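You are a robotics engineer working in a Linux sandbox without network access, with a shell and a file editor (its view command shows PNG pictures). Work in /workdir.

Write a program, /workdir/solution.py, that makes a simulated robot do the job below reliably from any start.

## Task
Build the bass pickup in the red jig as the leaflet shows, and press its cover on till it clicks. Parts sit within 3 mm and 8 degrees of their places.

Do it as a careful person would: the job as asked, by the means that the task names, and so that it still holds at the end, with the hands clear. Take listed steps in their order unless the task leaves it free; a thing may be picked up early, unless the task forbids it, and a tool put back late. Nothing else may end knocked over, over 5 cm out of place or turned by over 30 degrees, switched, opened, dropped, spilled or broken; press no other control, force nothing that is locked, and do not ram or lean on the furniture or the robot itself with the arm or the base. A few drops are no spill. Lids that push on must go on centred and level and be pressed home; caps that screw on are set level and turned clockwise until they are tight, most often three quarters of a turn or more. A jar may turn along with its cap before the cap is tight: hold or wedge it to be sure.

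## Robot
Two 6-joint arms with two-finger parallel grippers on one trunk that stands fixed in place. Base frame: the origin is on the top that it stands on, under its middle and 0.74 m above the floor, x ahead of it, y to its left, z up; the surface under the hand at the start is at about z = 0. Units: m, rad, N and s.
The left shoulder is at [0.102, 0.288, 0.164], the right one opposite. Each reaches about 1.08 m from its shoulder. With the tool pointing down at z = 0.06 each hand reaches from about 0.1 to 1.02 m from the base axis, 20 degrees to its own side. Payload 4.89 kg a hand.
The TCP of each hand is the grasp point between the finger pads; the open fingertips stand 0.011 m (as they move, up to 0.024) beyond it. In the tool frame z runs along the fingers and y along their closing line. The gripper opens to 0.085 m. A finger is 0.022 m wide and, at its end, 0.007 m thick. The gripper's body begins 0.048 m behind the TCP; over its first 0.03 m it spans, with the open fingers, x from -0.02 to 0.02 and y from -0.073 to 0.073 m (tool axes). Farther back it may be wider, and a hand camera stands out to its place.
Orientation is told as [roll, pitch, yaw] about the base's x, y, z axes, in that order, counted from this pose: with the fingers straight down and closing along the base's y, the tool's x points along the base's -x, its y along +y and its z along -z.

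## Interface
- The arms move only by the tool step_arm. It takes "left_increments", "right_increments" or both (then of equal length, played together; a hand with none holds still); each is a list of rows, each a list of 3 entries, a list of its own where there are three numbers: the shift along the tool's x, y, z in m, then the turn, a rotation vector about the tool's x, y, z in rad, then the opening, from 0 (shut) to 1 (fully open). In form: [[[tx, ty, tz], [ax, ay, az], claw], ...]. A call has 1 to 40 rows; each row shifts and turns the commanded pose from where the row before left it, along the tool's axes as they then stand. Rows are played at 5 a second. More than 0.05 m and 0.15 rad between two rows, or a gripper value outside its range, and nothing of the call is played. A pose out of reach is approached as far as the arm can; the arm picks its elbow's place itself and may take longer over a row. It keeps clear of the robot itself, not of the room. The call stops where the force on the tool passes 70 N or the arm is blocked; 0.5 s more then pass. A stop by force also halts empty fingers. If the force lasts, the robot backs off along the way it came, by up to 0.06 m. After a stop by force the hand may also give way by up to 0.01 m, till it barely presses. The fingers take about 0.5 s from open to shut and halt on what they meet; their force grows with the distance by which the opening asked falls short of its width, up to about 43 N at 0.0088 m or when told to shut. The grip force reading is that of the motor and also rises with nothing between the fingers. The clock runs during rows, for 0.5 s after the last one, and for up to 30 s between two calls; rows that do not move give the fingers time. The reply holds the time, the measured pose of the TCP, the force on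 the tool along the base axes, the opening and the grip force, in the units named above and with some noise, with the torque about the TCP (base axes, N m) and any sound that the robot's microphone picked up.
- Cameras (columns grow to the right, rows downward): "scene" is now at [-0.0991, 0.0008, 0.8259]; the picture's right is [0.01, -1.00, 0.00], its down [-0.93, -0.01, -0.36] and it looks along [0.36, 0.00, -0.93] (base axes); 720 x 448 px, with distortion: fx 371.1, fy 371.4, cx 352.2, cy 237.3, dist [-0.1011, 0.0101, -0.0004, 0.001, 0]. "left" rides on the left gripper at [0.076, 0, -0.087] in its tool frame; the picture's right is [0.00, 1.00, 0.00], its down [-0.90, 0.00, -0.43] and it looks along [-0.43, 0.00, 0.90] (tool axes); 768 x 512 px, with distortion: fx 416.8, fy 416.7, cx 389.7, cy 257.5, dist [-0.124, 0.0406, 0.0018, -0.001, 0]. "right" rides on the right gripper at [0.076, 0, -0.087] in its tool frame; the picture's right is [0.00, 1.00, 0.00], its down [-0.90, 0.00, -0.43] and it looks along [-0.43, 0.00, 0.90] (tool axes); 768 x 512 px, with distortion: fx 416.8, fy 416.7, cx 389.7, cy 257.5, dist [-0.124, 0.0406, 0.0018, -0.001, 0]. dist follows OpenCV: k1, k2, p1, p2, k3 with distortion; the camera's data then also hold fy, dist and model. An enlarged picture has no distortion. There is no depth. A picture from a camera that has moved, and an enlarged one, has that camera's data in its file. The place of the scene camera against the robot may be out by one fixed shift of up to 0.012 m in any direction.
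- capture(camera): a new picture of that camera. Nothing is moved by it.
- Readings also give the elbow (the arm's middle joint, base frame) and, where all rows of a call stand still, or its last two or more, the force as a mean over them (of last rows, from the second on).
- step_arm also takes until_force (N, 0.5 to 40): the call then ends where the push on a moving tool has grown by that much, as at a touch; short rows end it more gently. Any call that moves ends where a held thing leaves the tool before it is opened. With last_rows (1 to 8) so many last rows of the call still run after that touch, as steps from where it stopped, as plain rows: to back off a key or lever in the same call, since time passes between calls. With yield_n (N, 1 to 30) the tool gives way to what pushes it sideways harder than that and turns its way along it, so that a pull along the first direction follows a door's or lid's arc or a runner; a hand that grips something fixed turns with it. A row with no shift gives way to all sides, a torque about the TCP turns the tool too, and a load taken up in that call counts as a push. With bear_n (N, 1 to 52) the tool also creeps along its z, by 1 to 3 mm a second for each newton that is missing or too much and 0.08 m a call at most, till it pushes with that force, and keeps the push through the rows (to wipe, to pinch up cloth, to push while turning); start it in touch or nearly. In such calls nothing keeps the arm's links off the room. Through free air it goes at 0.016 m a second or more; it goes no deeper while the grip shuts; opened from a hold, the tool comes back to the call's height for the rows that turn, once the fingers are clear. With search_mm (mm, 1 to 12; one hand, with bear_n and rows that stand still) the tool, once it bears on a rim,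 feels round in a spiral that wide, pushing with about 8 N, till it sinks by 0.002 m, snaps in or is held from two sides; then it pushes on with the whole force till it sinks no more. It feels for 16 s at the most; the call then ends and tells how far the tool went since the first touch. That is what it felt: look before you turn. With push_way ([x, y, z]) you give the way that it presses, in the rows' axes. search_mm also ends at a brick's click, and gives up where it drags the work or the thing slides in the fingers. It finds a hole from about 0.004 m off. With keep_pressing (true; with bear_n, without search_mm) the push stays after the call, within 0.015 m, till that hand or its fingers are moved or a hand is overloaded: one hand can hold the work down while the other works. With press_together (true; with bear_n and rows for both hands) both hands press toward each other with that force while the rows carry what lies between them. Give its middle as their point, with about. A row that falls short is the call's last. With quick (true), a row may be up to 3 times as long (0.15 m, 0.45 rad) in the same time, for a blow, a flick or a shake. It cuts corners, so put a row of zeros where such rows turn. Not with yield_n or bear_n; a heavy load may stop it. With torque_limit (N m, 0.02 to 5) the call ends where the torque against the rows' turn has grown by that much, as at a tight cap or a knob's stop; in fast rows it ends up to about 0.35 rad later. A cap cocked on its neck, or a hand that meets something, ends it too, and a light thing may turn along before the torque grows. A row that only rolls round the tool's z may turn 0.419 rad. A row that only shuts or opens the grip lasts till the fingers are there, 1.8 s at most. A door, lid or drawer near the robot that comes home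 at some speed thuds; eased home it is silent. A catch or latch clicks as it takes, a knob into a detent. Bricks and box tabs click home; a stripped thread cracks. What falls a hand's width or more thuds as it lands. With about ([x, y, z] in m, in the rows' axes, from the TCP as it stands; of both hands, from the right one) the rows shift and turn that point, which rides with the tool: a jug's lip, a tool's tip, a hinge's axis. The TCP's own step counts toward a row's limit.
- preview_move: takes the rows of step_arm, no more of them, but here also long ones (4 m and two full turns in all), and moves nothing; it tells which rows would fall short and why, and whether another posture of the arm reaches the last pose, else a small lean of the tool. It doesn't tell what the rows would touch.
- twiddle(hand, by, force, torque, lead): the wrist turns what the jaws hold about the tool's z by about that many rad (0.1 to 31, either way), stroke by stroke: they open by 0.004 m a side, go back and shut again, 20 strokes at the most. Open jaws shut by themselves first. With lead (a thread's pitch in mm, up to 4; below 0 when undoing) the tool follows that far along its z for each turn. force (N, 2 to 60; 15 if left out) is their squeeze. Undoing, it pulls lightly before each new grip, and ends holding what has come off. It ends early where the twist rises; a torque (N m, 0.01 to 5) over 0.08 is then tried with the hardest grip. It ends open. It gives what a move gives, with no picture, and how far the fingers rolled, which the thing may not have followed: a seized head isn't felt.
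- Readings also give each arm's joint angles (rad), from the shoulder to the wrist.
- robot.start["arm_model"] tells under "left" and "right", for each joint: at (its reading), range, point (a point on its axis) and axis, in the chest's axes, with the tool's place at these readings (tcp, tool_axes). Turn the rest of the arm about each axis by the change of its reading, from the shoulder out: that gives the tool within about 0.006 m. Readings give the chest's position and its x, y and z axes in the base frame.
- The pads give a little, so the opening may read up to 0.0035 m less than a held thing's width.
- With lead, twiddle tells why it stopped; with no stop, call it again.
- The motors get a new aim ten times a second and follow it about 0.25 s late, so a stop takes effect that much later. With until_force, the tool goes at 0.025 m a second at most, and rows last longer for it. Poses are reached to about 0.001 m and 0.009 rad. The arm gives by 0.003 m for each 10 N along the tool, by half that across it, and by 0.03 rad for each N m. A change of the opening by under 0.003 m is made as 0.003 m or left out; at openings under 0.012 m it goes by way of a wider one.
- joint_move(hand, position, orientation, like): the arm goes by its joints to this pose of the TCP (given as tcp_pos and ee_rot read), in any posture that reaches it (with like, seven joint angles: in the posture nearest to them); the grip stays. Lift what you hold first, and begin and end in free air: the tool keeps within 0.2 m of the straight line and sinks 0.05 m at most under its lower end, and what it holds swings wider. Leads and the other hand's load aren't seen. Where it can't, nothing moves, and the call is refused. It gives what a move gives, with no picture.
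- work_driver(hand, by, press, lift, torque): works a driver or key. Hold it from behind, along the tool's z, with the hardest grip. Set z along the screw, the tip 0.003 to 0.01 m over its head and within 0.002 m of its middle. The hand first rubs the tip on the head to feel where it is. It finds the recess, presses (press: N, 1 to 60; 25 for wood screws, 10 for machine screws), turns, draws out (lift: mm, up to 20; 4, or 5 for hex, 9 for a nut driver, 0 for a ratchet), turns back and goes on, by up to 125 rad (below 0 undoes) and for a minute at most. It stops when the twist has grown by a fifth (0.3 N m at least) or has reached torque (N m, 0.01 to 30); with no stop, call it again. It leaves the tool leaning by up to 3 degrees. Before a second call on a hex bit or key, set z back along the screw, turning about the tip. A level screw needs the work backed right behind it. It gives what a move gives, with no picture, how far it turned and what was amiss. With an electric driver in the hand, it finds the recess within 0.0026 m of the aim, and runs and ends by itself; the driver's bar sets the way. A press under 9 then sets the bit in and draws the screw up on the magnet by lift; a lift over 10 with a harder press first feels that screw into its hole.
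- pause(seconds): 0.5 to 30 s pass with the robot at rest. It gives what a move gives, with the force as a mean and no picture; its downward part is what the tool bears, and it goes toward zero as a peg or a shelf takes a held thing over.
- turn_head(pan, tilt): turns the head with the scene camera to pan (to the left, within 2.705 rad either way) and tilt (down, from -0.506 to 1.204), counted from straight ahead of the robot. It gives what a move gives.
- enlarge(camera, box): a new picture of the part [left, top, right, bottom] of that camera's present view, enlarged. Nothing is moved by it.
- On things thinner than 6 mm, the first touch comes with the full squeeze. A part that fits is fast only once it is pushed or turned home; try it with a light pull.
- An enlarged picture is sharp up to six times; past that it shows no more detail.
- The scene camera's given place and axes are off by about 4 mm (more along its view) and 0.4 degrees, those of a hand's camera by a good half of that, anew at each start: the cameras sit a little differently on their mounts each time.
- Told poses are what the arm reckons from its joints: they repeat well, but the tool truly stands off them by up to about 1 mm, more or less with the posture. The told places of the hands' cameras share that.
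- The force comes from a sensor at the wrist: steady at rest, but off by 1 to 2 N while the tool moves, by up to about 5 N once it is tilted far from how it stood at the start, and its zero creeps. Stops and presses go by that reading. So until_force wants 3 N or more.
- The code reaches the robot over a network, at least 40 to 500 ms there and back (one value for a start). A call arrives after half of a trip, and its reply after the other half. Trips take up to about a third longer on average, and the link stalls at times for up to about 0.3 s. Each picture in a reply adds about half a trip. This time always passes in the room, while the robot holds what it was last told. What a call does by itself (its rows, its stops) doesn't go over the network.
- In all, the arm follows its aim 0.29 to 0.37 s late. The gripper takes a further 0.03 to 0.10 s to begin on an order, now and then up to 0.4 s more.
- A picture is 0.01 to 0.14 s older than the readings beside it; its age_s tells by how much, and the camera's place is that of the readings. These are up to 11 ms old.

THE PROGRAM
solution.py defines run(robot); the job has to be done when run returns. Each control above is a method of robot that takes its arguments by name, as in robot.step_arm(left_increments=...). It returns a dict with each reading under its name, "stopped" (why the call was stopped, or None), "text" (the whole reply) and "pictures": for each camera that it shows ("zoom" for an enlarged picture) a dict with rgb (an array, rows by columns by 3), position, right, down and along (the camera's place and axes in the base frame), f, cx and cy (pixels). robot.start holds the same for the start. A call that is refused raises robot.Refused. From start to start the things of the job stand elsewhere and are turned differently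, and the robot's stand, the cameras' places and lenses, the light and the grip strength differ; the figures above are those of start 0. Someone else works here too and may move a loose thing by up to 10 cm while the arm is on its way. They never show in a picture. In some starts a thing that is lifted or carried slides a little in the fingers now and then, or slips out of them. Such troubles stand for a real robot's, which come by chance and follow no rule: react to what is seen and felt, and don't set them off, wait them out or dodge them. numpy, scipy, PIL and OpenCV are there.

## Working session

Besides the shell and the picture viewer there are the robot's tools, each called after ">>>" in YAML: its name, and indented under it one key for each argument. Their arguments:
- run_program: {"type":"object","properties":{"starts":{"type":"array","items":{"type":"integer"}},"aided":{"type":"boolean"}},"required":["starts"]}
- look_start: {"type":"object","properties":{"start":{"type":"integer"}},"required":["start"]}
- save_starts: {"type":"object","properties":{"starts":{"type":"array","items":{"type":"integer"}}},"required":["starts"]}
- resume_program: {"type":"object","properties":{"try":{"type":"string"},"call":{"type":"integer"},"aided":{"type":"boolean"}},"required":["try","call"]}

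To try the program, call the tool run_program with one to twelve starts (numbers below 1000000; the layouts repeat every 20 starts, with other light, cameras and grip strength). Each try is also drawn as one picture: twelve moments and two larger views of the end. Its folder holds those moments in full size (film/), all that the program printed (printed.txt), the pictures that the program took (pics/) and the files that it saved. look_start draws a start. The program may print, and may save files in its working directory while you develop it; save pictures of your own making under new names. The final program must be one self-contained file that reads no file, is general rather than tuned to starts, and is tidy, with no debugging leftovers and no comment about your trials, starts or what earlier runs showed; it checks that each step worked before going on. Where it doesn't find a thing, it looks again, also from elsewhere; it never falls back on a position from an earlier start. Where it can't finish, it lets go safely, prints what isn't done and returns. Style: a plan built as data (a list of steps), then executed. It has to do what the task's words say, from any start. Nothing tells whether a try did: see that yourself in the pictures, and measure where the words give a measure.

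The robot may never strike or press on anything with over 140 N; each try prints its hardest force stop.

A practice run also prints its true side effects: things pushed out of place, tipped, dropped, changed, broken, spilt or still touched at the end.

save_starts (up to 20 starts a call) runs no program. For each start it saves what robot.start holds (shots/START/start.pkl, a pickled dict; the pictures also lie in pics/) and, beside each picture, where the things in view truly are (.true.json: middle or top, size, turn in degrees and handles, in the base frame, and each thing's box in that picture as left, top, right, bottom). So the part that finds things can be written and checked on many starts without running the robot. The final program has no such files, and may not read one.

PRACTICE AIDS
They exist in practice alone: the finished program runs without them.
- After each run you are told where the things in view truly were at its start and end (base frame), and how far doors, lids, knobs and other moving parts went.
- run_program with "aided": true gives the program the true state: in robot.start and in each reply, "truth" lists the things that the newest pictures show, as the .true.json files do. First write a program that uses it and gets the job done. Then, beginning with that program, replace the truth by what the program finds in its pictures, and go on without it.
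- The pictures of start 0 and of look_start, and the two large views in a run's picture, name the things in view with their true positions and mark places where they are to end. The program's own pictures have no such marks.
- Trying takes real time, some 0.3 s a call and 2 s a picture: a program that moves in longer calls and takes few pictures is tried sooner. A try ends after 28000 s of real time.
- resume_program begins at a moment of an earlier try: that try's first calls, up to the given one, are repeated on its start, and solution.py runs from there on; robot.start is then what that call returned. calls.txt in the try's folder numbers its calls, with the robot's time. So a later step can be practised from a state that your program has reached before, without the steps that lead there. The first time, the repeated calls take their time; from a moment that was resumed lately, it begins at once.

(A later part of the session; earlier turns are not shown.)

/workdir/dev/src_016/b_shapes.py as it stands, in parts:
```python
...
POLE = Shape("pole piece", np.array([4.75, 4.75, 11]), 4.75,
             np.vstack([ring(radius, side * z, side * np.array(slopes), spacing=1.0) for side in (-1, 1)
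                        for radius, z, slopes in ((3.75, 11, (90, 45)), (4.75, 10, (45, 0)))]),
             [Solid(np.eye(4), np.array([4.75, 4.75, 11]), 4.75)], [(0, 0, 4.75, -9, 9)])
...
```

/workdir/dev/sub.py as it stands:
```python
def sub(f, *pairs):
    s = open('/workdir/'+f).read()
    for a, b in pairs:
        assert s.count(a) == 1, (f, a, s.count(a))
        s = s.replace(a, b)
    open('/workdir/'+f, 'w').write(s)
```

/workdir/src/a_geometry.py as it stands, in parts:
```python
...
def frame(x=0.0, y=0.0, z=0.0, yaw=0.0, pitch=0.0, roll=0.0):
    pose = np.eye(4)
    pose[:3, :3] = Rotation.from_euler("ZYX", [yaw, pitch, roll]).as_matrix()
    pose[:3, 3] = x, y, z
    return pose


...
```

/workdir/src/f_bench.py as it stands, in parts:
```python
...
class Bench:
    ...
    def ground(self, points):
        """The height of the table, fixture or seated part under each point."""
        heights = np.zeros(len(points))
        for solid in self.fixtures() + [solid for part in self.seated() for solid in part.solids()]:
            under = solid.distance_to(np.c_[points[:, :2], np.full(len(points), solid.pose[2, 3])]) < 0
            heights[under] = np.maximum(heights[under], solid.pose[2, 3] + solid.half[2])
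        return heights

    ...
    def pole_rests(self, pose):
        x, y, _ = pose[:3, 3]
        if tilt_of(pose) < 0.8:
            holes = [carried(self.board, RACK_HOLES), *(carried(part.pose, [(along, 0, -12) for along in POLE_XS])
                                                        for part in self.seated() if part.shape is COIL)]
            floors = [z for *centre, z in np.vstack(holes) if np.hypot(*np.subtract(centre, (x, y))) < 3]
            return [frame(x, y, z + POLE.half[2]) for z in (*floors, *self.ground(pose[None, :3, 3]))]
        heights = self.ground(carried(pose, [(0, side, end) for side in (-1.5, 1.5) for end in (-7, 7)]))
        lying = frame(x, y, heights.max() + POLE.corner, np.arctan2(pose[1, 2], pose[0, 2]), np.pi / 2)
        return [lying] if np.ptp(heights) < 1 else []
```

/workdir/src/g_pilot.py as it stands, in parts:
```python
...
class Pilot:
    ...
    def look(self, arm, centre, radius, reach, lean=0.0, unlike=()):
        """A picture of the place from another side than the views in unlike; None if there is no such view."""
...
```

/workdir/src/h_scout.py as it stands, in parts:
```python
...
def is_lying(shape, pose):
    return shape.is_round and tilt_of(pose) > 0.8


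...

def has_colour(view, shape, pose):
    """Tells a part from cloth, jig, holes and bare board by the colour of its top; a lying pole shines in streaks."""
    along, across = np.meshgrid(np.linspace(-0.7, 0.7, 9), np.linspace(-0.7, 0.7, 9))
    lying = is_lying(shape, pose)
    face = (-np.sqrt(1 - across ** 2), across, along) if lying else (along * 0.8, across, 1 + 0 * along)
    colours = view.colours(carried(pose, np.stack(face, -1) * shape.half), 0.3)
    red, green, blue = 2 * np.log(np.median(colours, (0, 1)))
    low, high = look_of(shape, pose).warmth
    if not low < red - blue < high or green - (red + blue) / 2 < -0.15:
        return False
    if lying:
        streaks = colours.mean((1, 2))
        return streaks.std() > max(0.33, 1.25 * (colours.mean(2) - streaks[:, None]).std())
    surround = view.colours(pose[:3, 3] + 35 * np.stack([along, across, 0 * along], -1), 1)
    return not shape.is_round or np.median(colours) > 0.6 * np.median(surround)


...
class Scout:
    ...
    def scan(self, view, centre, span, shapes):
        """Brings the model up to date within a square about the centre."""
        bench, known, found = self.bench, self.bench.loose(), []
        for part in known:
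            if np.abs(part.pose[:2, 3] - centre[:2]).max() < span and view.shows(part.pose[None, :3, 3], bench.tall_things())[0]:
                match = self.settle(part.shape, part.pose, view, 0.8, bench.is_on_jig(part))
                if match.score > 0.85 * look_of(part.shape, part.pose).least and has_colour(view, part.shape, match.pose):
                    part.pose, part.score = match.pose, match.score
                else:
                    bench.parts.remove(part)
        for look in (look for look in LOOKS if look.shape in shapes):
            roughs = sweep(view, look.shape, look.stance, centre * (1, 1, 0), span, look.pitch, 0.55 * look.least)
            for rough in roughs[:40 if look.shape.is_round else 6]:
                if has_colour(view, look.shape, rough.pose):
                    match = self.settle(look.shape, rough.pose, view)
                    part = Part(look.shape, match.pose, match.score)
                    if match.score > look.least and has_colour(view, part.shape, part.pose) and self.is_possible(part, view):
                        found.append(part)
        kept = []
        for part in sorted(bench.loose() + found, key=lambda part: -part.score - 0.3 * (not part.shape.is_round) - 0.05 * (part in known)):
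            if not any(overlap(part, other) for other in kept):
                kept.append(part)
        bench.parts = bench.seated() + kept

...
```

```bash
cd /workdir && cat src/i_grasp.py src/j_builder.py
```

```text
# ---------------------------------------------------------------- choosing grasps

@dataclass(frozen=True)
class Handle:
    """Two opposite faces of a part. The pose is midway between their upper edges, with y across them.

    Bites tell how far down the faces the fingers reach, offsets how far along them.
    """
    pose: np.ndarray
    width: float
    bites: tuple
    offsets: tuple = (0,)
    cost: float = 0.0
    is_round: bool = False


@dataclass(frozen=True)
class Handling:
    """How a kind of part is held, how far above its seat it begins to enter, how far it may settle by itself,
    and how far apart the fingers are that press on it."""
    handles: tuple
    entry: float
    drop: float
    press_gap: float = 0.0


def both_ways(*offsets):
    return (0, *offsets, *(-offset for offset in offsets))


def askew(shape):
    """Handles on two opposite long edges of a tipped part, for a hand that has no room to tip as far."""
    for roll in (0.3, 0.42):
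        _, y, z = carried(frame(roll=-roll), shape.half)
        yield from (Handle(frame(roll=side * roll) @ frame(z=-z), 2 * y, (2.5, 1.7), both_ways(10, 20)) for side in (-1, 1))


HANDLING = {
    PLATE: Handling((*(Handle(frame(x, z=19.25), 27, (14, 10)) for x in (-40, 40)),
                     Handle(frame(z=1.25), 54, (4,), both_ways(12, 24))), RECESS, 5, 22),
    SPACER: Handling((Handle(frame(z=3), 10, (4.8,), both_ways(6)),
                      Handle(frame(z=3, yaw=np.pi / 2), 46, (4.8,), cost=3)), 18, 8, 6),
    BAR: Handling((Handle(frame(z=3), 13, (4.8, 4), both_ways(10, 20)),
                   Handle(frame(z=3, yaw=np.pi / 2), 68, (4.8,), cost=3)), 6, 1),
    COIL: Handling((Handle(frame(z=6), 23, (9, 5.5, 3.5), both_ways(10, 20, 30)), *askew(COIL)), 12, 7),
    POLE: Handling((Handle(frame(z=11), 9.5, (11, 8, 5.5, 3.4), both_ways(5), is_round=True),), 18, 10),
    COVER: Handling((Handle(frame(z=11), 54, (14, 9, 5), both_ways(12, 24)),), 22, 1)}
LYING_POLE_HANDLES = (Handle(frame(x=-4.75, pitch=-np.pi / 2), 9.5, (8.6,), both_ways(2, 4, 6, 8)),
                      Handle(frame(x=-4.75, pitch=-np.pi / 2) @ frame(yaw=np.pi / 2), 22, (8.6,), both_ways(3, 6)))
LEANS = both_ways(0.2, 0.4, 0.6, 0.8, 1.05)
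HOVER, LET_GO = 32.0, 5.0


@dataclass(frozen=True)
class Grasp:
    """An arm, its tool's pose in the part's frame, the width held, and where the part is to go."""
    arm: Arm
    hold: np.ndarray
    width: float
    opening: float
    goal: np.ndarray


def holds(part):
    """Ways to hold a part as it rests: cost, tool pose in the part's frame, width."""
    lying = is_lying(part.shape, part.pose)
    for handle in LYING_POLE_HANDLES if lying else HANDLING[part.shape].handles:
        turns = np.linspace(0, 2 * np.pi, 12 if handle.is_round else 2, endpoint=False)
        for bite, offset, turn, lean in itertools.product(handle.bites, handle.offsets, turns, LEANS):
            corner = 0 if handle.is_round else np.sign(lean) * 11
            tips = frame(offset, 0, -bite, pitch=lean) @ frame(x=-corner)
            cost = handle.cost + 40 / bite + 5 * abs(lean) + abs(offset) / (5 if handle.is_round else 12)
            yield cost, handle.pose @ frame(yaw=turn) @ tips @ DOWN @ frame(z=-finger_reach(handle.width)), handle.width


def alike(shape, pose):
    """The poses of a part that come to the same as this one."""
    if not shape.is_round:
        return [pose, pose @ frame(yaw=np.pi)]
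    return [pose @ frame(yaw=yaw, roll=roll) for roll in (0, np.pi) for yaw in np.arange(8) * np.pi / 4]


class Planner:
    """Finds grasps with room for the hand both where a part is and where it is to go."""

    def __init__(self, pilot):
        self.pilot, self.bench = pilot, pilot.bench

    def room_to_take(self, arm, part, hold, width, opening):
        """The room round the open fingers on their way down to a part, up to 4 mm."""
        tool, others = part.pose @ hold, self.bench.obstacles(part)
        way = [raised(tool, height) for height in (2, 8, 16, HOVER)]
        if any(self.pilot.room(arm, [tool], gap, others) < 0.4 for gap in (width, opening)):
            return 0
        if arm.is_barred_from(way[-1]) or self.pilot.meets_other_arm(arm, way[::3]):
            return 0
        return min(self.pilot.room(arm, way, opening, others + part.solids()), 4)

    def opening_for(self, arm, part, hold, width):
        """The opening that has the most room, and that room."""
        best = 0, 0
        if self.pilot.room(arm, [part.pose @ hold], width, self.bench.obstacles(part)) > 0.4:
            for margin in (12, 8, 5, 3.5):
                if best[0] < margin / 2 - 0.5:
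                    opening = min(width + margin, FULL_GAP)
                    best = max(best, (self.room_to_take(arm, part, hold, width, opening), opening))
        return best[::-1]

    def release_height(self, arm, part, tool, width, drop):
        """How far above this tool pose the fingers have room to let go; None if that is more than the drop."""
        others = self.bench.obstacles(part)

        def is_clear(height):
            return all(self.pilot.room(arm, [raised(tool, height)], gap, others) > 0.45 for gap in (width, width + LET_GO))

        if tool[2, 2] > -0.4 or not is_clear(drop):
            return None
        return next((height for height in np.arange(0, drop, 0.5) if is_clear(height)), drop)

    def best_goal(self, arm, part, hold, width, goals, drop):
        """The cost of bringing the held part to the handiest of the goals, and that goal."""
        start, best = joints_for(part.pose @ hold, arm.side), (np.inf, None)
        for goal in goals:
            tool = goal @ hold
            height = self.release_height(arm, part, tool, width, drop)
            hover = [raised(tool, HOVER)]
            if height is not None and self.pilot.room(arm, hover, width, self.bench.tall_things()) > 8:
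                cost = 0.3 * height + 0.1 * np.abs(joints_for(tool, arm.side) - start).sum()
                if cost < best[0] and not arm.is_barred_from(hover[0]) and not self.pilot.meets_other_arm(arm, hover):
                    best = cost, goal
        return best

    def grasp(self, part, goals, drop):
        """The best grasp for bringing the part to one of the goals; None if there is none."""
        arms = self.pilot.arms_for(part.pose[:3, 3])
        options = [(cost + 1.5 * rank, arm, hold, width) for cost, hold, width in holds(part) for rank, arm in enumerate(arms)]
        best, least, weighed = None, np.inf, 0
        for cost, arm, hold, width in sorted(options, key=lambda option: option[0]):
            if cost >= least or weighed == 12:
                break
            opening, room = self.opening_for(arm, part, hold, width)
            cost += 4 - room
            if room > 1 and cost < least:
                extra, goal = self.best_goal(arm, part, hold, width, goals, drop)
                weighed += goal is not None
                if cost + extra < least:
                    best, least = Grasp(arm, hold, width, opening, goal), cost + extra
        return best

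    def free_spots(self, part, stance):
        """A few poses in which the part would rest on bare board or table, with room all round."""
        bench, shape, spots = self.bench, part.shape, []
        upright = [solid for solid in bench.obstacles(part) if solid.pose[2, 3] + solid.half[2] > BOARD_TOP + 1]
        places = carried(bench.board, list(itertools.product(range(-320, 241, 20), range(-100, 161, 20), (0,))))
        home = (part.pose[:3, 3] + carried(bench.jig, (0, 60, 0))) / 2
        body = shape.solids[0].moved(stance).skin(8)[:, :3]
        depth = -body[:, 2].min()
        for x, y, _ in places[np.argsort(np.linalg.norm(places - home, axis=1))]:
            level = frame(x, y, 0, yaw_of(bench.board))
            ground = bench.ground(carried(level, np.vstack([body + shift for shift in around(np.zeros(3), 12)])))
            if np.ptp(ground) < 0.5 and ground[0] < BOARD_TOP + 1 and x > 170:
                level = raised(level, ground[0] + depth)
                if clearance(np.c_[carried(level, body), np.zeros(len(body))], upright) > 24:
                    if all(distance(level, spot) > 50 for spot in spots):
                        spots.append(level @ stance)
            if len(spots) == 3:
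                break
        return spots

    def resting_goals(self, part):
        """Lists of poses for setting the part aside: level or upright, else lying if a pole, else as tipped as it is."""
        yield [pose for spot in self.free_spots(part, np.eye(4)) for pose in alike(part.shape, spot)]
        if part.shape.is_round:
            spots = self.free_spots(part, frame(pitch=np.pi / 2))
            yield [spot @ frame(roll=roll) for spot in spots for roll in np.arange(4) * np.pi / 2]
        else:
            yield self.free_spots(part, inverse(levelled(part.pose)) @ part.pose)

    def staging_grasp(self, part):
        """A grasp for setting an awkward part straight, or at least where there is room."""
        return next(filter(None, (self.grasp(part, goals, 1) for goals in self.resting_goals(part))), None)

    def resting_goal(self, arm):
        """Where the held part can be set aside; failing that, where it came from."""
        load = arm.load
        choices = (self.best_goal(arm, load.part, inverse(load.pose), load.width, goals, 2)[1] for goals in self.resting_goals(load.part))
        return next((goal for goal in choices if goal is not None), load.part.pose)


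# ---------------------------------------------------------------- the plan

@dataclass(frozen=True, eq=False)
class Step:
    """Puts a part at a place on the part of an earlier step, or on the jig."""
    title: str
    shape: Shape
    place: np.ndarray
    onto: "Step" = None
    clicks: bool = False


def make_plan():
    plate = Step("baseplate into the jig", PLATE, frame(z=JIG.half[2] - RECESS + PLATE.half[2]))
    spacers = [Step(f"{end} spacer onto its pins", SPACER, frame(x, 0, 4.25, np.pi / 2), plate)
               for end, x in (("left", 40), ("right", -40))]
    bar = Step("alnico bar between the ribs", BAR, frame(z=4.25), plate)
    coils = {row: Step(f"{row} coil onto its pins", COIL, frame(0, y, 13.25), plate) for row, y in (("front", 12), ("rear", -12))}
    poles = [Step(f"pole piece {number} into the {row} coil", POLE, frame(x, 0, -1), coil)
             for row, coil in coils.items() for number, x in enumerate(POLE_XS, 1)]
    cover = Step("cover on till it clicks", COVER, frame(z=12.25), plate, clicks=True)
    return [plate, *spacers, bar, *coils.values(), *poles, cover]


# ---------------------------------------------------------------- doing the steps

ATTEMPTS = 8
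SQUEEZE = 6.0
SEATED_WITHIN = 0.9
NUDGES = [(radius * np.cos(angle), radius * np.sin(angle), 0) for radius, count in ((0, 1), (1.0, 4), (1.9, 8))
          for angle in np.arange(count) * 2 * np.pi / count]


class Builder:
    """Carries out the steps of the plan."""

    def __init__(self, robot):
        self.bench = Bench()
        self.pilot = Pilot(robot, self.bench)
        self.scout, self.planner = Scout(self.pilot), Planner(self.pilot)
        self.fitted = {}

    def prepare(self):
        """Finds the jig and the leaflet, gets to know both cameras, and surveys the bench."""
        for arm in self.pilot.arms:
            arm.rise(max(360 - arm.pose[2, 3], 0))
        for _ in range(3):
            try:
                for arm in self.pilot.arms:
                    self.pilot.park(arm)
                self.scout.find_jig()
                self.scout.find_leaflet()
                for arm in self.pilot.arms_for((0, 0))[::-1]:
                    self.scout.calibrate(arm)
                return self.scout.survey()
            except Setback as setback:
                print(f"looking round: {setback}")
        raise Setback("the bench cannot be made out")

    def seats(self, step):
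        return alike(step.shape, (self.bench.jig if step.onto is None else self.fitted[step.onto].pose) @ step.place)

    def carry_out(self, step):
        self.scout.start_afresh()
        for arm in self.pilot.arms:
            arm.barred.clear()
        for attempt in range(ATTEMPTS):
            try:
                if attempt:
                    self.recover(step)
                part = self.fallen_home(step) or self.insert(step, self.fetch(step))
                self.confirm(step, self.pilot.working, part)
                self.fitted[step] = part
                return
            except Setback as setback:
                print(f"{step.title}: {setback}")
        raise Setback(f"{ATTEMPTS} attempts have failed")

    def fallen_home(self, step):
        """A loose part that seems to lie in the step's seat already; None if there is none."""
        for part in self.bench.loose(step.shape):
            if distance(part.pose, self.seats(step)[0]) < 2.5 and is_level(part) and self.bench.tries(part) < 2:
                part.pose = nearest_of(self.seats(step), part.pose)
                return part
        return None

    def fetch(self, step):
        """Brings a part to above its seat; an awkward one is set straight first. Gives the arm that holds it."""
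        handling = HANDLING[step.shape]
        for _ in range(ATTEMPTS):
            part = self.scout.choose(step.shape)
            direct = self.planner.grasp(part, self.seats(step), handling.drop) if is_level(part) else None
            grasp = direct or self.planner.staging_grasp(part)
            if grasp is None:
                self.bench.note_try(part)
                self.scout.search(part.pose[:3, 3], 50)
            elif self.approach(part, grasp):
                self.take(part, grasp)
                if direct:
                    self.carry(grasp.arm, grasp.goal, max(handling.entry + 8, 24))
                    return grasp.arm
                self.set_down(grasp.arm, grasp.goal)
        raise Setback(f"no {step.shape.name} can be taken")

    def approach(self, part, grasp):
        """Hovers over the part and looks again; tells whether the grasp still holds good."""
        arm, before = grasp.arm, part.pose
        self.pilot.employ(arm)
        arm.grip(grasp.opening)
        if not self.pilot.travel(arm, raised(before @ grasp.hold, HOVER), [before @ grasp.hold]):
            return False
        self.scout.scan(arm.photograph(outline(part, 30)), before[:3, 3], 35, {part.shape, POLE})
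        if part not in self.bench.parts:
            self.bench.note_try(part)
            self.scout.search(before[:3, 3], 125)
            return False
        change = twist_of(inverse(before) @ part.pose)
        if np.linalg.norm(change[:3]) > 4 or np.linalg.norm(change[3:]) > (0.3 if part.shape.is_round else 0.08):
            return False
        return self.planner.room_to_take(arm, part, grasp.hold, grasp.width, grasp.opening) > 0.7

    def take(self, part, grasp):
        arm, tool = grasp.arm, part.pose @ grasp.hold
        self.bench.note_try(part)
        if not arm.move(raised(tool, 20), 8) or arm.feel(raised(tool, 3)) or not arm.move(tool):
            raise Setback(f"the fingers met something on their way to the {part.shape.name}")
        arm.grip(grasp.width - SQUEEZE)
        if not -PAD_GIVE < arm.gap - grasp.width < 1.5:
            raise Setback(f"the fingers did not close on the {part.shape.name}")
        arm.load, arm.heard_click = Load(part, inverse(grasp.hold), grasp.width), False
        arm.rise(HOVER)
        arm.check_load()

    def carry(self, arm, goal, height):
        """Brings the held part to this height above the goal."""
        tool = goal @ inverse(arm.load.pose)
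        if not self.pilot.travel(arm, raised(tool, height), [raised(tool, 1)]):
            raise Setback(f"there is no way to carry the {arm.load.part.shape.name}")
        arm.check_load()

    def let_go(self, arm, pose):
        """Opens the fingers and lifts them off the part, which comes to rest in this pose."""
        part, width = arm.load.part, arm.load.width
        part.pose, arm.load = pose, None
        arm.grip(width + LET_GO)
        arm.rise(HOVER)
        return part

    def set_down(self, arm, goal):
        self.carry(arm, goal, 20)
        self.scout.refit_load(arm, arm.photograph(outline(arm.held_part(), 10)))
        tool = goal @ inverse(arm.load.pose)
        arm.move(raised(tool, 7), 8)
        arm.feel(raised(tool, -4), 3, 1.5)
        arm.check_load()
        self.let_go(arm, next(iter(self.bench.rests(arm.load.part.shape, goal)), goal))

    def insert(self, step, arm):
        """Lines the held part up by sight and lowers it by touch, trying close by where it meets a rim."""
        handling, load = HANDLING[step.shape], arm.load
        support = self.scout.line_up(arm, self.fitted.get(step.onto))
        seat = nearest_of(alike(step.shape, support @ step.place), arm.held_part().pose)
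        low = self.planner.release_height(arm, load.part, seat @ inverse(load.pose), load.width, handling.drop + 2)
        if low is None:
            raise Setback(f"the {step.shape.name} has slid too far in the fingers")
        inside = max(handling.entry - 2.5, low)
        for nudge in NUDGES:
            tool = shifted(seat, nudge) @ inverse(load.pose)
            arm.move(raised(tool, handling.entry + 2.5), 4)
            touched = arm.feel(raised(tool, inside), 3, 1)
            arm.check_load()
            if not touched or arm.height_above(tool) < inside + 1.2:
                if inside > low:
                    arm.feel(raised(tool, low), 8, 2.5)
                return self.let_go(arm, seat)
            arm.rise(5)
        raise Setback(f"the {step.shape.name} does not enter")

    def confirm(self, step, arm, part):
        """Presses the part home, and checks by touch and by sight that it is there."""
        gap = HANDLING[part.shape].press_gap
        tool = frame(*part.pose[:2, 3], part.pose[2, 3] + part.shape.half[2] + finger_reach(gap), yaw_of(arm.pose @ DOWN)) @ DOWN
        arm.grip(gap)
        if not self.pilot.travel(arm, raised(tool, 24)):
            raise Setback(f"there is no way to feel the {part.shape.name}")
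        height = self.height_felt(arm, tool)
        for force in (20, 35, 52) if step.clicks else (10, 20):
            if arm.heard_click if step.clicks else height < SEATED_WITHIN:
                break
            rub = [] if step.clicks else [shifted(arm.aim, shift) for shift in around(np.zeros(3), 1.8)[[0, 4, 1, 6, 2, 7, 3, 5, 0]]]
            arm.play([arm.aim] * 10 + rub + [arm.aim] * 5, bear_n=force)
            arm.move(raised(tool, height + 6), 4)
            height = self.height_felt(arm, tool)
        arm.move(raised(tool, HOVER), 8)
        arm.grip(2 * part.shape.half[1] + 24)
        if abs(height) > 1.5 or step.clicks and not arm.heard_click or not self.scout.is_in_seat(arm, part):
            self.bench.note_try(part)
            part.pose = raised(part.pose, max(height, 0))
            raise Setback(f"the {part.shape.name} is not home")
        part.seated = True

    def height_felt(self, arm, tool):
        """How far above this pose the tool touches something."""
        arm.feel(raised(tool, -4), 4, 2.5)
        return arm.height_above(tool)

    def recover(self, step):
        """Empties the working hand, lifts it, and looks where things have got to; a lost part may have fallen home."""
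        arm = self.pilot.working or self.pilot.arms[0]
        below = carried(arm.pose, (0, 0, 25)) * (1, 1, 0) + JIG_HEIGHT * UP
        if arm.has_load():
            arm.rise(20)
            self.set_down(arm, self.planner.resting_goal(arm))
        elif arm.load is not None:
            lost, arm.load, seat = arm.load.part, None, self.seats(step)[0]
            lost.pose = seat
            if np.linalg.norm((seat[:3, 3] - below)[:2]) > 60:
                self.bench.parts.remove(lost)
            self.scout.start_afresh()
        else:
            arm.grip(arm.gap + LET_GO)
            arm.rise(HOVER)
        self.scout.check_jig()
        self.scout.search(below, 110)

    def stand_clear(self):
        """Sets down what is still held, if need be straight below the hand, and parks the working arm."""
        arm = self.pilot.working
        if arm is not None and arm.has_load():
            with suppress(Setback):
                self.set_down(arm, self.planner.resting_goal(arm))
        if arm is not None and arm.has_load():
            arm.feel(raised(arm.aim, -arm.aim[2, 3]))
            self.let_go(arm, arm.held_part().pose)
        if arm is not None:
            arm.load = None
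            try:
                self.pilot.park(arm)
            except Setback:
                arm.rise(100)


def run(robot):
    builder, plan = Builder(robot), make_plan()
    try:
        builder.prepare()
        for step in plan:
            builder.carry_out(step)
    except Setback as setback:
        print(f"Giving up: {setback}.")
    builder.stand_clear()
    undone = [step.title for step in plan if step not in builder.fitted]
    print("Not done: " + "; ".join(undone) if undone else "The pickup is built and its cover has clicked home.")
```

```bash
cd /workdir && cat dev/hooks.py dev/build.py dev/notes.sh dev/show.py dev/t_rej.py; ls runs | tail -30
```

```text
# ---- development hooks
import pickle, time as _time, traceback as _tb
LOG = dict(views=[], fits=[], notes=[], calls=[])
def six(p): return np.round(np.r_[p[:3, 3], np.degrees(Rotation.from_matrix(p[:3, :3]).as_euler('ZYX'))], 2).tolist()
class _Counting:
    def __init__(s, robot): s.r = robot; s.n = 0; s.start = robot.start; s.Refused = robot.Refused; s.t = 0; LOG['robot'] = s
    def __getattr__(s, name):
        def call(**kw):
            s.n += 1; out = getattr(s.r, name)(**kw); s.t = out.get('time_s', s.t)
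            if name == 'preview_move' and 'fall short' in out['text']: note('  PREVIEW', out['text'].replace('\n', ' / ')[:330], 'rows', len(next(iter(kw.values()))))
            if name == 'step_arm':
                side = 'left' if 'left_increments' in kw else 'right'
                extra = [l for l in out['text'].split('\n') if not l.startswith(('left', 'right', 'time_s', 'chest', 'head'))]
                LOG['calls'].append((s.n, {k: v for k, v in kw.items() if 'incr' not in k}, {k: v for k, v in out.items() if k != 'pictures'}))
                if len(kw) > 1 or extra or out['stopped']:
                    note('  call', {k: v for k, v in kw.items() if 'incr' not in k}, 'z', out[side + '_tcp_pos'][2], 'F', out[side + '_wrist_force'], 'M', out[side + '_moment'], 'gap', out[side + '_finger_gap'], extra)
            return out
        return call
def note(*a):
    r = LOG.get('robot'); LOG['notes'].append(f"{r.n:4d} {r.t:6.1f} " + ' '.join(str(x) for x in a))
_print = print
def print(*a): note('PRINT', *a); _print(' '.join(map(str, a))[:90])
_photo = Arm.photograph
def _photograph(self, points):
    v = _photo(self, points); v.index = len(LOG['views'])
    LOG['views'].append(dict(n=self.robot.n, arm=self.name, offset=self.offset.copy(), err=self.lens_error.copy(), tool=self.pose.copy(), gap=self.gap, told=v.told, tag=LOG.get('tag')))
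    return v
Arm.photograph = _photograph
_fit = fit
def fit(shape, guess, views, spread, hiders=(), axes=np.eye(3)):
    m = _fit(shape, guess, views, spread, hiders, axes)
    LOG['fits'].append(dict(shape=shape.name, guess=guess, views=[v.index for v in views], spread=spread, hiders=[(h.pose, h.half) for h in hiders], axes=axes, pose=m.pose, score=m.score, tag=LOG.get('tag')))
    if LOG.get('tag') in ('refit_load', 'follow_jig', 'line_up', 'is_in_seat', 'check_jig'):
        d = np.r_[(m.pose[:3, 3] - guess[:3, 3]) @ axes, np.degrees(Rotation.from_matrix(m.pose[:3, :3] @ guess[:3, :3].T).as_rotvec() @ axes)]
        note('  fit', len(LOG['fits']) - 1, 'v', views[0].index, LOG['tag'], shape.name, '%.2f' % m.score, d.round(2).tolist())
    return m
def _wrap(cls, name, say=None):
    f = getattr(cls, name, None)
    if f is None: return
    def g(*a, **k):
        old = LOG.get('tag'); LOG['tag'] = name
        try:
            out = f(*a, **k)
        except Setback as e:
            note(name, 'SETBACK', e); raise
        finally: LOG['tag'] = old
        if say: note(name, say(out, *a, **k))
        return out
    setattr(cls, name, g)
def _parts(b): return ' | '.join(f"{p.shape.name[:4]} {np.round(p.pose[:3, 3]).astype(int).tolist()} t{np.degrees(tilt_of(p.pose)):.0f} {p.score:.2f}" for p in b.loose())
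def _g(g, part): return None if g is None else f"{g.arm.name} w{g.width} open{g.opening} tilt{np.degrees(tilt_of(part.pose @ g.hold)):.0f} hold{six(g.hold)[:3]}"
for _n in ('refit_load', 'follow_jig', 'check_jig', 'line_up', 'find_jig', 'find_leaflet', 'insert', 'confirm', 'fetch', 'recover'): _wrap(Scout, _n); _wrap(Builder, _n)
_wrap(Scout, 'is_in_seat', lambda o, *a: o)
_wrap(Scout, 'calibrate', lambda o, s, a: f"{a.name} {(twist_of(a.lens_error) * [1, 1, 1, 1e3, 1e3, 1e3]).round(2)} {a.offset.round(2)} jig {six(s.bench.jig)}")
_wrap(Builder, 'prepare', lambda o, s, *a: _parts(s.bench))
_wrap(Scout, 'search', lambda o, s, c, *a, **k: f"{c.round()} {a} {k or ''} v{len(LOG['views']) - 1}")
_wrap(Scout, 'inspect', lambda o, s, p, *a: f"{p.shape.name} {six(p.pose)} {p.score:.2f} {p in s.bench.parts}")
_wrap(Builder, 'approach', lambda o, s, p, g: f"{o} v{len(LOG['views']) - 1} {p.shape.name} {six(p.pose)} {p.score:.2f} {_g(g, p)}")
_wrap(Builder, 'take', lambda o, s, p, g: f"gap {g.arm.gap:.1f}")
_wrap(Builder, 'set_down', lambda o, s, arm, goal: six(goal))
_wrap(Builder, 'height_felt', lambda o, s, *a: round(o, 2))
def _save_state(b, name):
    idx = {id(p): i for i, p in enumerate(b.bench.parts)}
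    st = dict(n=LOG['robot'].n, tried=b.bench.tried, jig=b.bench.jig, board=b.bench.board, leaflet=b.bench.leaflet, parts=[(p.shape.name, p.pose, p.score, p.seated) for p in b.bench.parts],
              fitted=[(s.title, idx[id(p)]) for s, p in b.fitted.items()], working=b.pilot.working and b.pilot.working.name,
              arms=[(a.offset, a.lens_error, a.aim, a.width, {k: a.optics[k] for k in ('f', 'cx', 'cy', 'dist') if k in a.optics}) for a in b.pilot.arms])
    LOG.setdefault('states', {})[name] = pickle.dumps(st)
_carry_out = Builder.carry_out
def _co(s, step):
    _save_state(s, step.title); note('==== STEP', step.title); return _carry_out(s, step)
Builder.carry_out = _co
def save_log():
    LOG.pop('robot', None); pickle.dump(LOG, open('log.pkl', 'wb')); open('notes.txt', 'w').write('\n'.join(LOG['notes']) + '\n')
_run = run
def run(robot):
    robot = _Counting(robot)
    try: _run(robot)
    except Exception: _print(_tb.format_exc()[-300:]); note(_tb.format_exc())
    finally: save_log()
import glob,sys
src=''.join(open(f).read() for f in sorted(glob.glob('/workdir/src/*.py')))
for extra in sys.argv[1:]: src+='\n\n'+open('/workdir/dev/'+extra+'.py').read()
open('/workdir/solution.py','w').write(src); compile(src,'solution.py','exec'); print(len(src.splitlines()),'lines')
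#!/bin/bash
# notes.sh run_dir [grep pattern to keep]
sed -E 's/\["stopped in row ([0-9]+) \([a-z ]+\): the force on the tool changed.*/STOP\1/; s/ M \[[^]]*\]//; s/ F \[[^,]*, [^,]*, ([^]]*)\]/ Fz \1/; s/\{.until_force.: ([0-9]+)\}/uf\1/; s/ \[\]$//; s/([0-9]\.[0-9]{2})[0-9]{5,}/\1/; s/, /,/g' $1/notes.txt | cut -c1-${W:-170}
# show.py run_dir item...   item = fNN (fit with overlay) or vNN (bare view); cropped to the thing for fits
exec(open('/workdir/dev/load.py').read())
r=Run(sys.argv[1]); ims=[]; S=int(os.environ.get('S',500))
for a in sys.argv[2:]:
    if a[0]=='v': im=bgr(r.view(int(a[1:])))
    else:
        f=r.log['fits'][int(a[1:])]; v=r.view(f['views'][0]); sh=SHN[f['shape']]
        im=bgr(v); im=np.clip((im/255.)**0.7*255,0,255).astype(np.uint8)
        P=v.pixels(carried(f['pose'],sh.rims[:,:3])); lo,hi=P.min(0)-15,P.max(0)+15; c=(lo+hi)/2; k=min(S/(hi-lo)[0],S*2/3/(hi-lo)[1])
        if a[0]=='f':
            im=cv2.warpAffine(im,np.array([[k,0,S/2-k*c[0]],[0,k,S/3-k*c[1]]]),(S,int(S*2/3)),flags=cv2.INTER_CUBIC)
            Q,_,w=sh.edges(carried(inverse(f['pose']),v.eye)); Q=carried(f['pose'],Q[w>0]); H=[Solid(p,h) for p,h in f['hiders']]
            for u in (v.pixels(Q[v.shows(Q,H)])-c)*k+(S/2,S/3): cv2.circle(im,(int(u[0]*16),int(u[1]*16)),14,(0,255,0),-1,16,4)
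    im=cv2.resize(im,(S,int(S*2/3)),interpolation=cv2.INTER_AREA); cv2.putText(im,a,(4,14),0,0.5,(0,255,255),1); ims.append(im)
n=int(os.environ.get('N',2))
while len(ims)%n: ims.append(ims[0]*0)
cv2.imwrite('/workdir/dev/m.png',np.vstack([np.hstack(ims[i:i+n]) for i in range(0,len(ims),n)]))
exec(open('/workdir/dev/load.py').read())
import re,ast
ims=[]
for d in sys.argv[1:]:
    r=Run(d); seen=set()
    for l in r.log['notes']:
        m=re.search(r'approach False v(\d+) ([a-z ]+) (\[.*?\]) ',l)
        if not m: continue
        p=ast.literal_eval(m[3]); key=tuple(np.round(np.array(p[:2])/8))
        if key in seen: continue
        seen.add(key); sh=SHN[m[2]]; pose=frame(*p[:3],*np.radians(p[3:])); k=int(m[1])
        if r.log['views'][k]['tag']=='search': k-=1
        v=r.view(k); F=[f for f in r.log['fits'] if f['views']==[k] and f['shape']==sh.name and distance(f['pose'],pose)<15]
        best=max(F,key=lambda f:f['score']) if F else None; q=best['pose'] if best else pose
        along,across=np.meshgrid(np.linspace(-0.7,0.7,9),np.linspace(-0.7,0.7,9))
        c=v.colours(carried(q,np.stack((along*.8,across,1+0*along),-1)*sh.half),0.3); R,G,B=2*np.log(np.median(c,(0,1)))
        sur=v.colours(q[:3,3]+35*np.stack([along,across,0*along],-1),1)
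        print(r.start,'v',k,sh.name[:4],p[:3],'best %.2f'%(best['score'] if best else 0),(q-pose)[:3,3].round(1),'warm %.2f green %.2f bright %.2f'%(R-B,G-(R+B)/2,np.median(c)/np.median(sur)),has_colour(v,sh,q))
        im=bgr(v); im=np.clip((im/255.)**0.7*255,0,255).astype(np.uint8); S=300
        P=v.pixels(carried(q,sh.rims[:,:3])); lo,hi=P.min(0)-50,P.max(0)+50; c=(lo+hi)/2; kk=min(S/(hi-lo)[0],S/(hi-lo)[1])
        im=cv2.warpAffine(im,np.array([[kk,0,S/2-kk*c[0]],[0,kk,S/2-kk*c[1]]]),(S,S),flags=cv2.INTER_CUBIC)
        Q,_,w=sh.edges(carried(inverse(q),v.eye)); Q=carried(q,Q[w>0])
        for u in (v.pixels(Q[v.shows(Q)])-c)*kk+(S/2,S/2): cv2.circle(im,(int(u[0]*16),int(u[1]*16)),10,(0,255,0),-1,16,4)
        cv2.putText(im,f"{r.start} v{k}",(4,14),0,0.5,(0,255,255),1); ims.append(im)
ims=ims[:18]
while len(ims)%6: ims.append(ims[0]*0)
cv2.imwrite('/workdir/dev/m.png',np.vstack([np.hstack(ims[i:i+6]) for i in range(0,len(ims),6)]))
013_start26
013_start27
013_start28
013_start29
013_start30
014_start31
014_start33
014_start35
014_start36
014_start38
014_start39
015_start1
015_start9
016_start0
016_start1
016_start10
016_start3
016_start7
016_start9
017_start7
018_start13
018_start15
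018_start16
018_start19
018_start2
018_start4
018_start5
018_start6
018_start7
018_start8
```

```bash
cd /workdir && cp -r src dev/src_018 && PYTHONPATH=dev python3 - <<'E'
from sub import sub
sub('src/h_scout.py',
('''def has_colour(view, shape, pose):
    """Tells a part from cloth, jig, holes and bare board by the colour of its top; a lying pole shines in streaks."""
    along, across = np.meshgrid(np.linspace(-0.7, 0.7, 9), np.linspace(-0.7, 0.7, 9))
    lying = is_lying(shape, pose)
''','''def has_colour(view, shape, match):
    """Tells a part from cloth, jig, holes and bare board by the colour of its top.

    A lying pole shines in streaks. A standing one may mirror the dark hand, but then it has to fit very well.
    """
    along, across = np.meshgrid(np.linspace(-0.7, 0.7, 9), np.linspace(-0.7, 0.7, 9))
    pose, lying = match.pose, is_lying(shape, match.pose)
'''),
('''    return not shape.is_round or np.median(colours) > 0.6 * np.median(surround)
''','''    return not shape.is_round or np.median(colours) > (0.35 if match.score > 0.68 else 0.6) * np.median(surround)
'''),
('has_colour(view, part.shape, match.pose):','has_colour(view, part.shape, match):'),
('if has_colour(view, look.shape, rough.pose):','if has_colour(view, look.shape, rough):'),
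('has_colour(view, part.shape, part.pose) and','has_colour(view, part.shape, match) and'),
)
sub('src/f_bench.py',
('''            return [frame(x, y, z + POLE.half[2]) for z in (*floors, *self.ground(pose[None, :3, 3]))]
''','''            return [frame(x, y, z + POLE.half[2]) for z in dict.fromkeys([*floors, *self.ground(near(pose[:3, 3], 5))])]
'''))
E
grep -n "def around" -A4 src/g_pilot.py; W=200 dev/notes.sh runs/018_start7 | sed -n '/right spacer/,$p' | head -70
```

```text
9:def around(centre, radius):
10-    return centre + radius * np.array([(1, 0, 0), (0, 1, 0), (-1, 0, 0), (0, -1, 0),
11-                                       (0.7, 0.7, 0), (0.7, -0.7, 0), (-0.7, 0.7, 0), (-0.7, -0.7, 0)])
12-
13-
 157  289.3 ==== STEP right spacer onto its pins
 159  292.8   PREVIEW left hand would fall short: row 18,20 (row 18: the arm would meet the robot's body; short by 0.012 m and 0.0 rad; no clear posture reaches the last pose from here; it does with t
 160  292.8   PREVIEW left hand would fall short: row 18,20 (row 18: the arm would meet the robot's body; short by 0.012 m and 0.0 rad; no clear posture reaches the last pose from here; it does with t
 161  292.8   PREVIEW left hand would fall short: row 18 (row 18: the arm would meet the robot's body; short by 0.006 m and 0.0 rad; no clear posture reaches the last pose from here; it does with the 
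 161  292.8 approach False v34 spacer [141.5,314.89,20.01,-0.06,0.0,0.0] 0.83 left w46 open58 tilt34 hold[-0.0,-2.92,21.94]
 163  296.0   PREVIEW left hand would fall short: row 19,21 (row 19: the arm would meet the robot's body; short by 0.012 m and 0.0 rad; no clear posture reaches the last pose from here; it does with t
 164  296.0   PREVIEW left hand would fall short: row 19 (row 19: the arm would meet the robot's body; short by 0.006 m and 0.0 rad; no clear posture reaches the last pose from here; it does with the 
 165  296.0   PREVIEW left hand would fall short: row 19,21 (row 19: the arm would meet the robot's body; short by 0.012 m and 0.0 rad; no clear posture reaches the last pose from here; it does with t
 165  296.0 approach False v34 spacer [141.5,314.89,20.01,-0.06,0.0,0.0] 0.83 left w46 open58 tilt34 hold[-0.0,-2.92,21.94]
 169  304.6 approach True v35 spacer [141.94,315.15,19.85,0.13,-0.0,-0.0] 0.90 left w46 open58 tilt46 hold[-0.0,-7.57,20.89]
 171  308.1   call uf4 z 0.0436 Fz 0.1 gap 0.0576
 174  313.1 take gap 46.1
 177  317.1   fit 344 v 36 follow_jig jig 0.86 [-0.73,-0.06,-0.11,-0.05,-0.0,0.06]
 178  317.1   fit 345 v 37 refit_load spacer 0.86 [0.13,0.15,0.14,0.02,-0.04,-0.03]
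 178  317.1   fit 346 v 37 refit_load spacer 0.86 [0.13,0.0,0.14,0.02,-0.04,-0.05]
 178  317.1   fit 347 v 37 refit_load spacer 0.86 [-0.09,0.0,0.47,0.01,0.51,-0.04]
 178  317.1   fit 348 v 37 refit_load spacer 0.79 [0.16,0.0,0.07,0.02,-0.56,-0.05]
 178  317.1   fit 349 v 37 line_up baseplate's pins 0.64 [0.4,-0.52,-0.06,-0.01,0.01,-0.19]
 180  321.1   call uf3 z 0.062 Fz 0.4 gap 0.0461
 181  323.3   call uf8 z 0.0472 Fz 0.5 gap 0.0461
 186  333.1   call uf4 z 0.0621 Fz -1.2 gap 0.0067 STOP8
 186  333.1 height_felt 9.67
 187  338.7   call {'bear_n': 10} z 0.0588 Fz 10.1 gap 0.0064
 189  341.6   call uf4 z 0.0588 Fz 0.1 gap 0.0067 STOP4
 189  341.6 height_felt 6.37
 190  347.1   call {'bear_n': 20} z 0.0586 Fz 18.7 gap 0.0064
 192  349.7   call uf4 z 0.0588 Fz 0.5 gap 0.0067 STOP2
 192  349.7 height_felt 6.37
 194  353.1 confirm SETBACK the spacer is not home
 194  353.1 PRINT right spacer onto its pins: the spacer is not home
 198  358.5   fit 350 v 38 check_jig jig 0.76 [0.02,-0.27,0.32,0.0,0.0,0.0]
 201  361.5 search [230.  51.  16.] (110,) v39
 205  368.9 approach True v40 spacer [232.81,25.72,25.87,4.18,-0.0,-0.0] 0.83 left w10 open18 tilt0 hold[-6.0,0.0,22.35]
 207  372.3   call uf4 z 0.0509 Fz 0.3 gap 0.0176
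 210  376.9 take gap 9.6
 212  378.5   fit 367 v 41 follow_jig jig 0.83 [0.28,0.02,0.0,-0.0,0.02,0.09]
 213  378.5   fit 368 v 42 refit_load spacer 0.73 [-0.03,0.02,0.26,-0.0,0.83,0.01]
 213  378.5   fit 369 v 42 refit_load spacer 0.73 [-0.03,-0.0,0.26,-0.0,0.84,0.03]
 213  378.5   fit 370 v 42 refit_load spacer 0.75 [-0.24,-0.06,0.63,-0.0,0.84,0.07]
 213  378.5   fit 371 v 42 refit_load spacer 0.73 [0.09,0.01,0.1,-0.0,1.25,0.02]
 213  378.5   fit 372 v 42 line_up baseplate's pins 0.28 [-0.46,-0.33,0.01,0.0,-0.0,0.18]
 215  381.7   call uf3 z 0.0696 Fz 1.1 gap 0.0096 STOP3
 218  385.6   call uf3 z 0.0695 Fz 1.0 gap 0.0096 STOP3
 221  389.7   call uf3 z 0.0668 Fz 0.5 gap 0.0096 STOP4
 224  393.8   call uf3 z 0.067 Fz 0.4 gap 0.0096 STOP5
 227  397.6   call uf3 z 0.0688 Fz 0.0 gap 0.0096 STOP3
 230  401.9   call uf3 z 0.0667 Fz 0.6 gap 0.0096 STOP5
 233  406.1   call uf3 z 0.0667 Fz 0.8 gap 0.0096 STOP5
 236  410.3   call uf3 z 0.0669 Fz 0.7 gap 0.0096 STOP5
 239  414.3   call uf3 z 0.0668 Fz 1.2 gap 0.0096 STOP5
 242  418.4   call uf3 z 0.067 Fz -0.4 gap 0.0096 STOP5
 245  422.1   call uf3 z 0.0696 Fz 0.2 gap 0.0096 STOP3
 248  426.0   call uf3 z 0.0695 Fz 0.0 gap 0.0096 STOP3
 251  430.3   call uf3 z 0.067 Fz 0.5 gap 0.0096 STOP5
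 252  431.5 insert SETBACK the spacer does not enter
 252  431.5 PRINT right spacer onto its pins: the spacer does not enter
 256  438.0   fit 373 v 43 refit_load spacer 0.79 [-0.13,0.26,0.03,0.0,0.01,0.0]
 256  438.0   fit 374 v 43 refit_load spacer 0.79 [-0.13,0.0,0.03,-0.0,0.01,0.0]
 256  438.0   fit 375 v 43 refit_load spacer 0.80 [-0.21,-0.01,0.16,-0.0,-0.1,-0.01]
 256  438.0   fit 376 v 43 refit_load spacer 0.80 [-0.16,-0.0,0.08,-0.0,-0.03,-0.0]
 258  441.6   call uf3 z 0.0358 Fz 0.9 gap 0.0096 STOP6
 260  444.8 set_down [310.22,51.41,12.0,90.36,0.0,0.0]
 263  447.8   fit 377 v 44 check_jig jig 0.82 [-0.24,0.01,0.02,0.01,0.0,-0.06]
 266  450.9 search [226.  49.  16.] (110,) v45
 270  457.4 approach False v46 spacer [230.13,123.07,27.62,0.02,0.23,27.74] 0.74 left w46 open58 tilt39 hold[0.0,6.56,21.2]
 273  461.0 approach True v47 spacer [230.16,123.15,26.81,-0.13,-0.54,29.24] 0.79 left w46 open58 tilt52 hold[0.0,1.86,22.05]
 275  464.5   call uf4 z 0.0498 Fz 0.6 gap 0.0582
 278  469.1 take gap 46.1
 281  474.6   fit 399 v 48 refit_load spacer 0.71 [-0.29,0.38,0.1,-0.01,0.36,0.01]
 281  474.6   fit 400 v 48 refit_load spacer 0.71 [-0.29,-0.0,0.1,-0.01,0.36,0.01]
```

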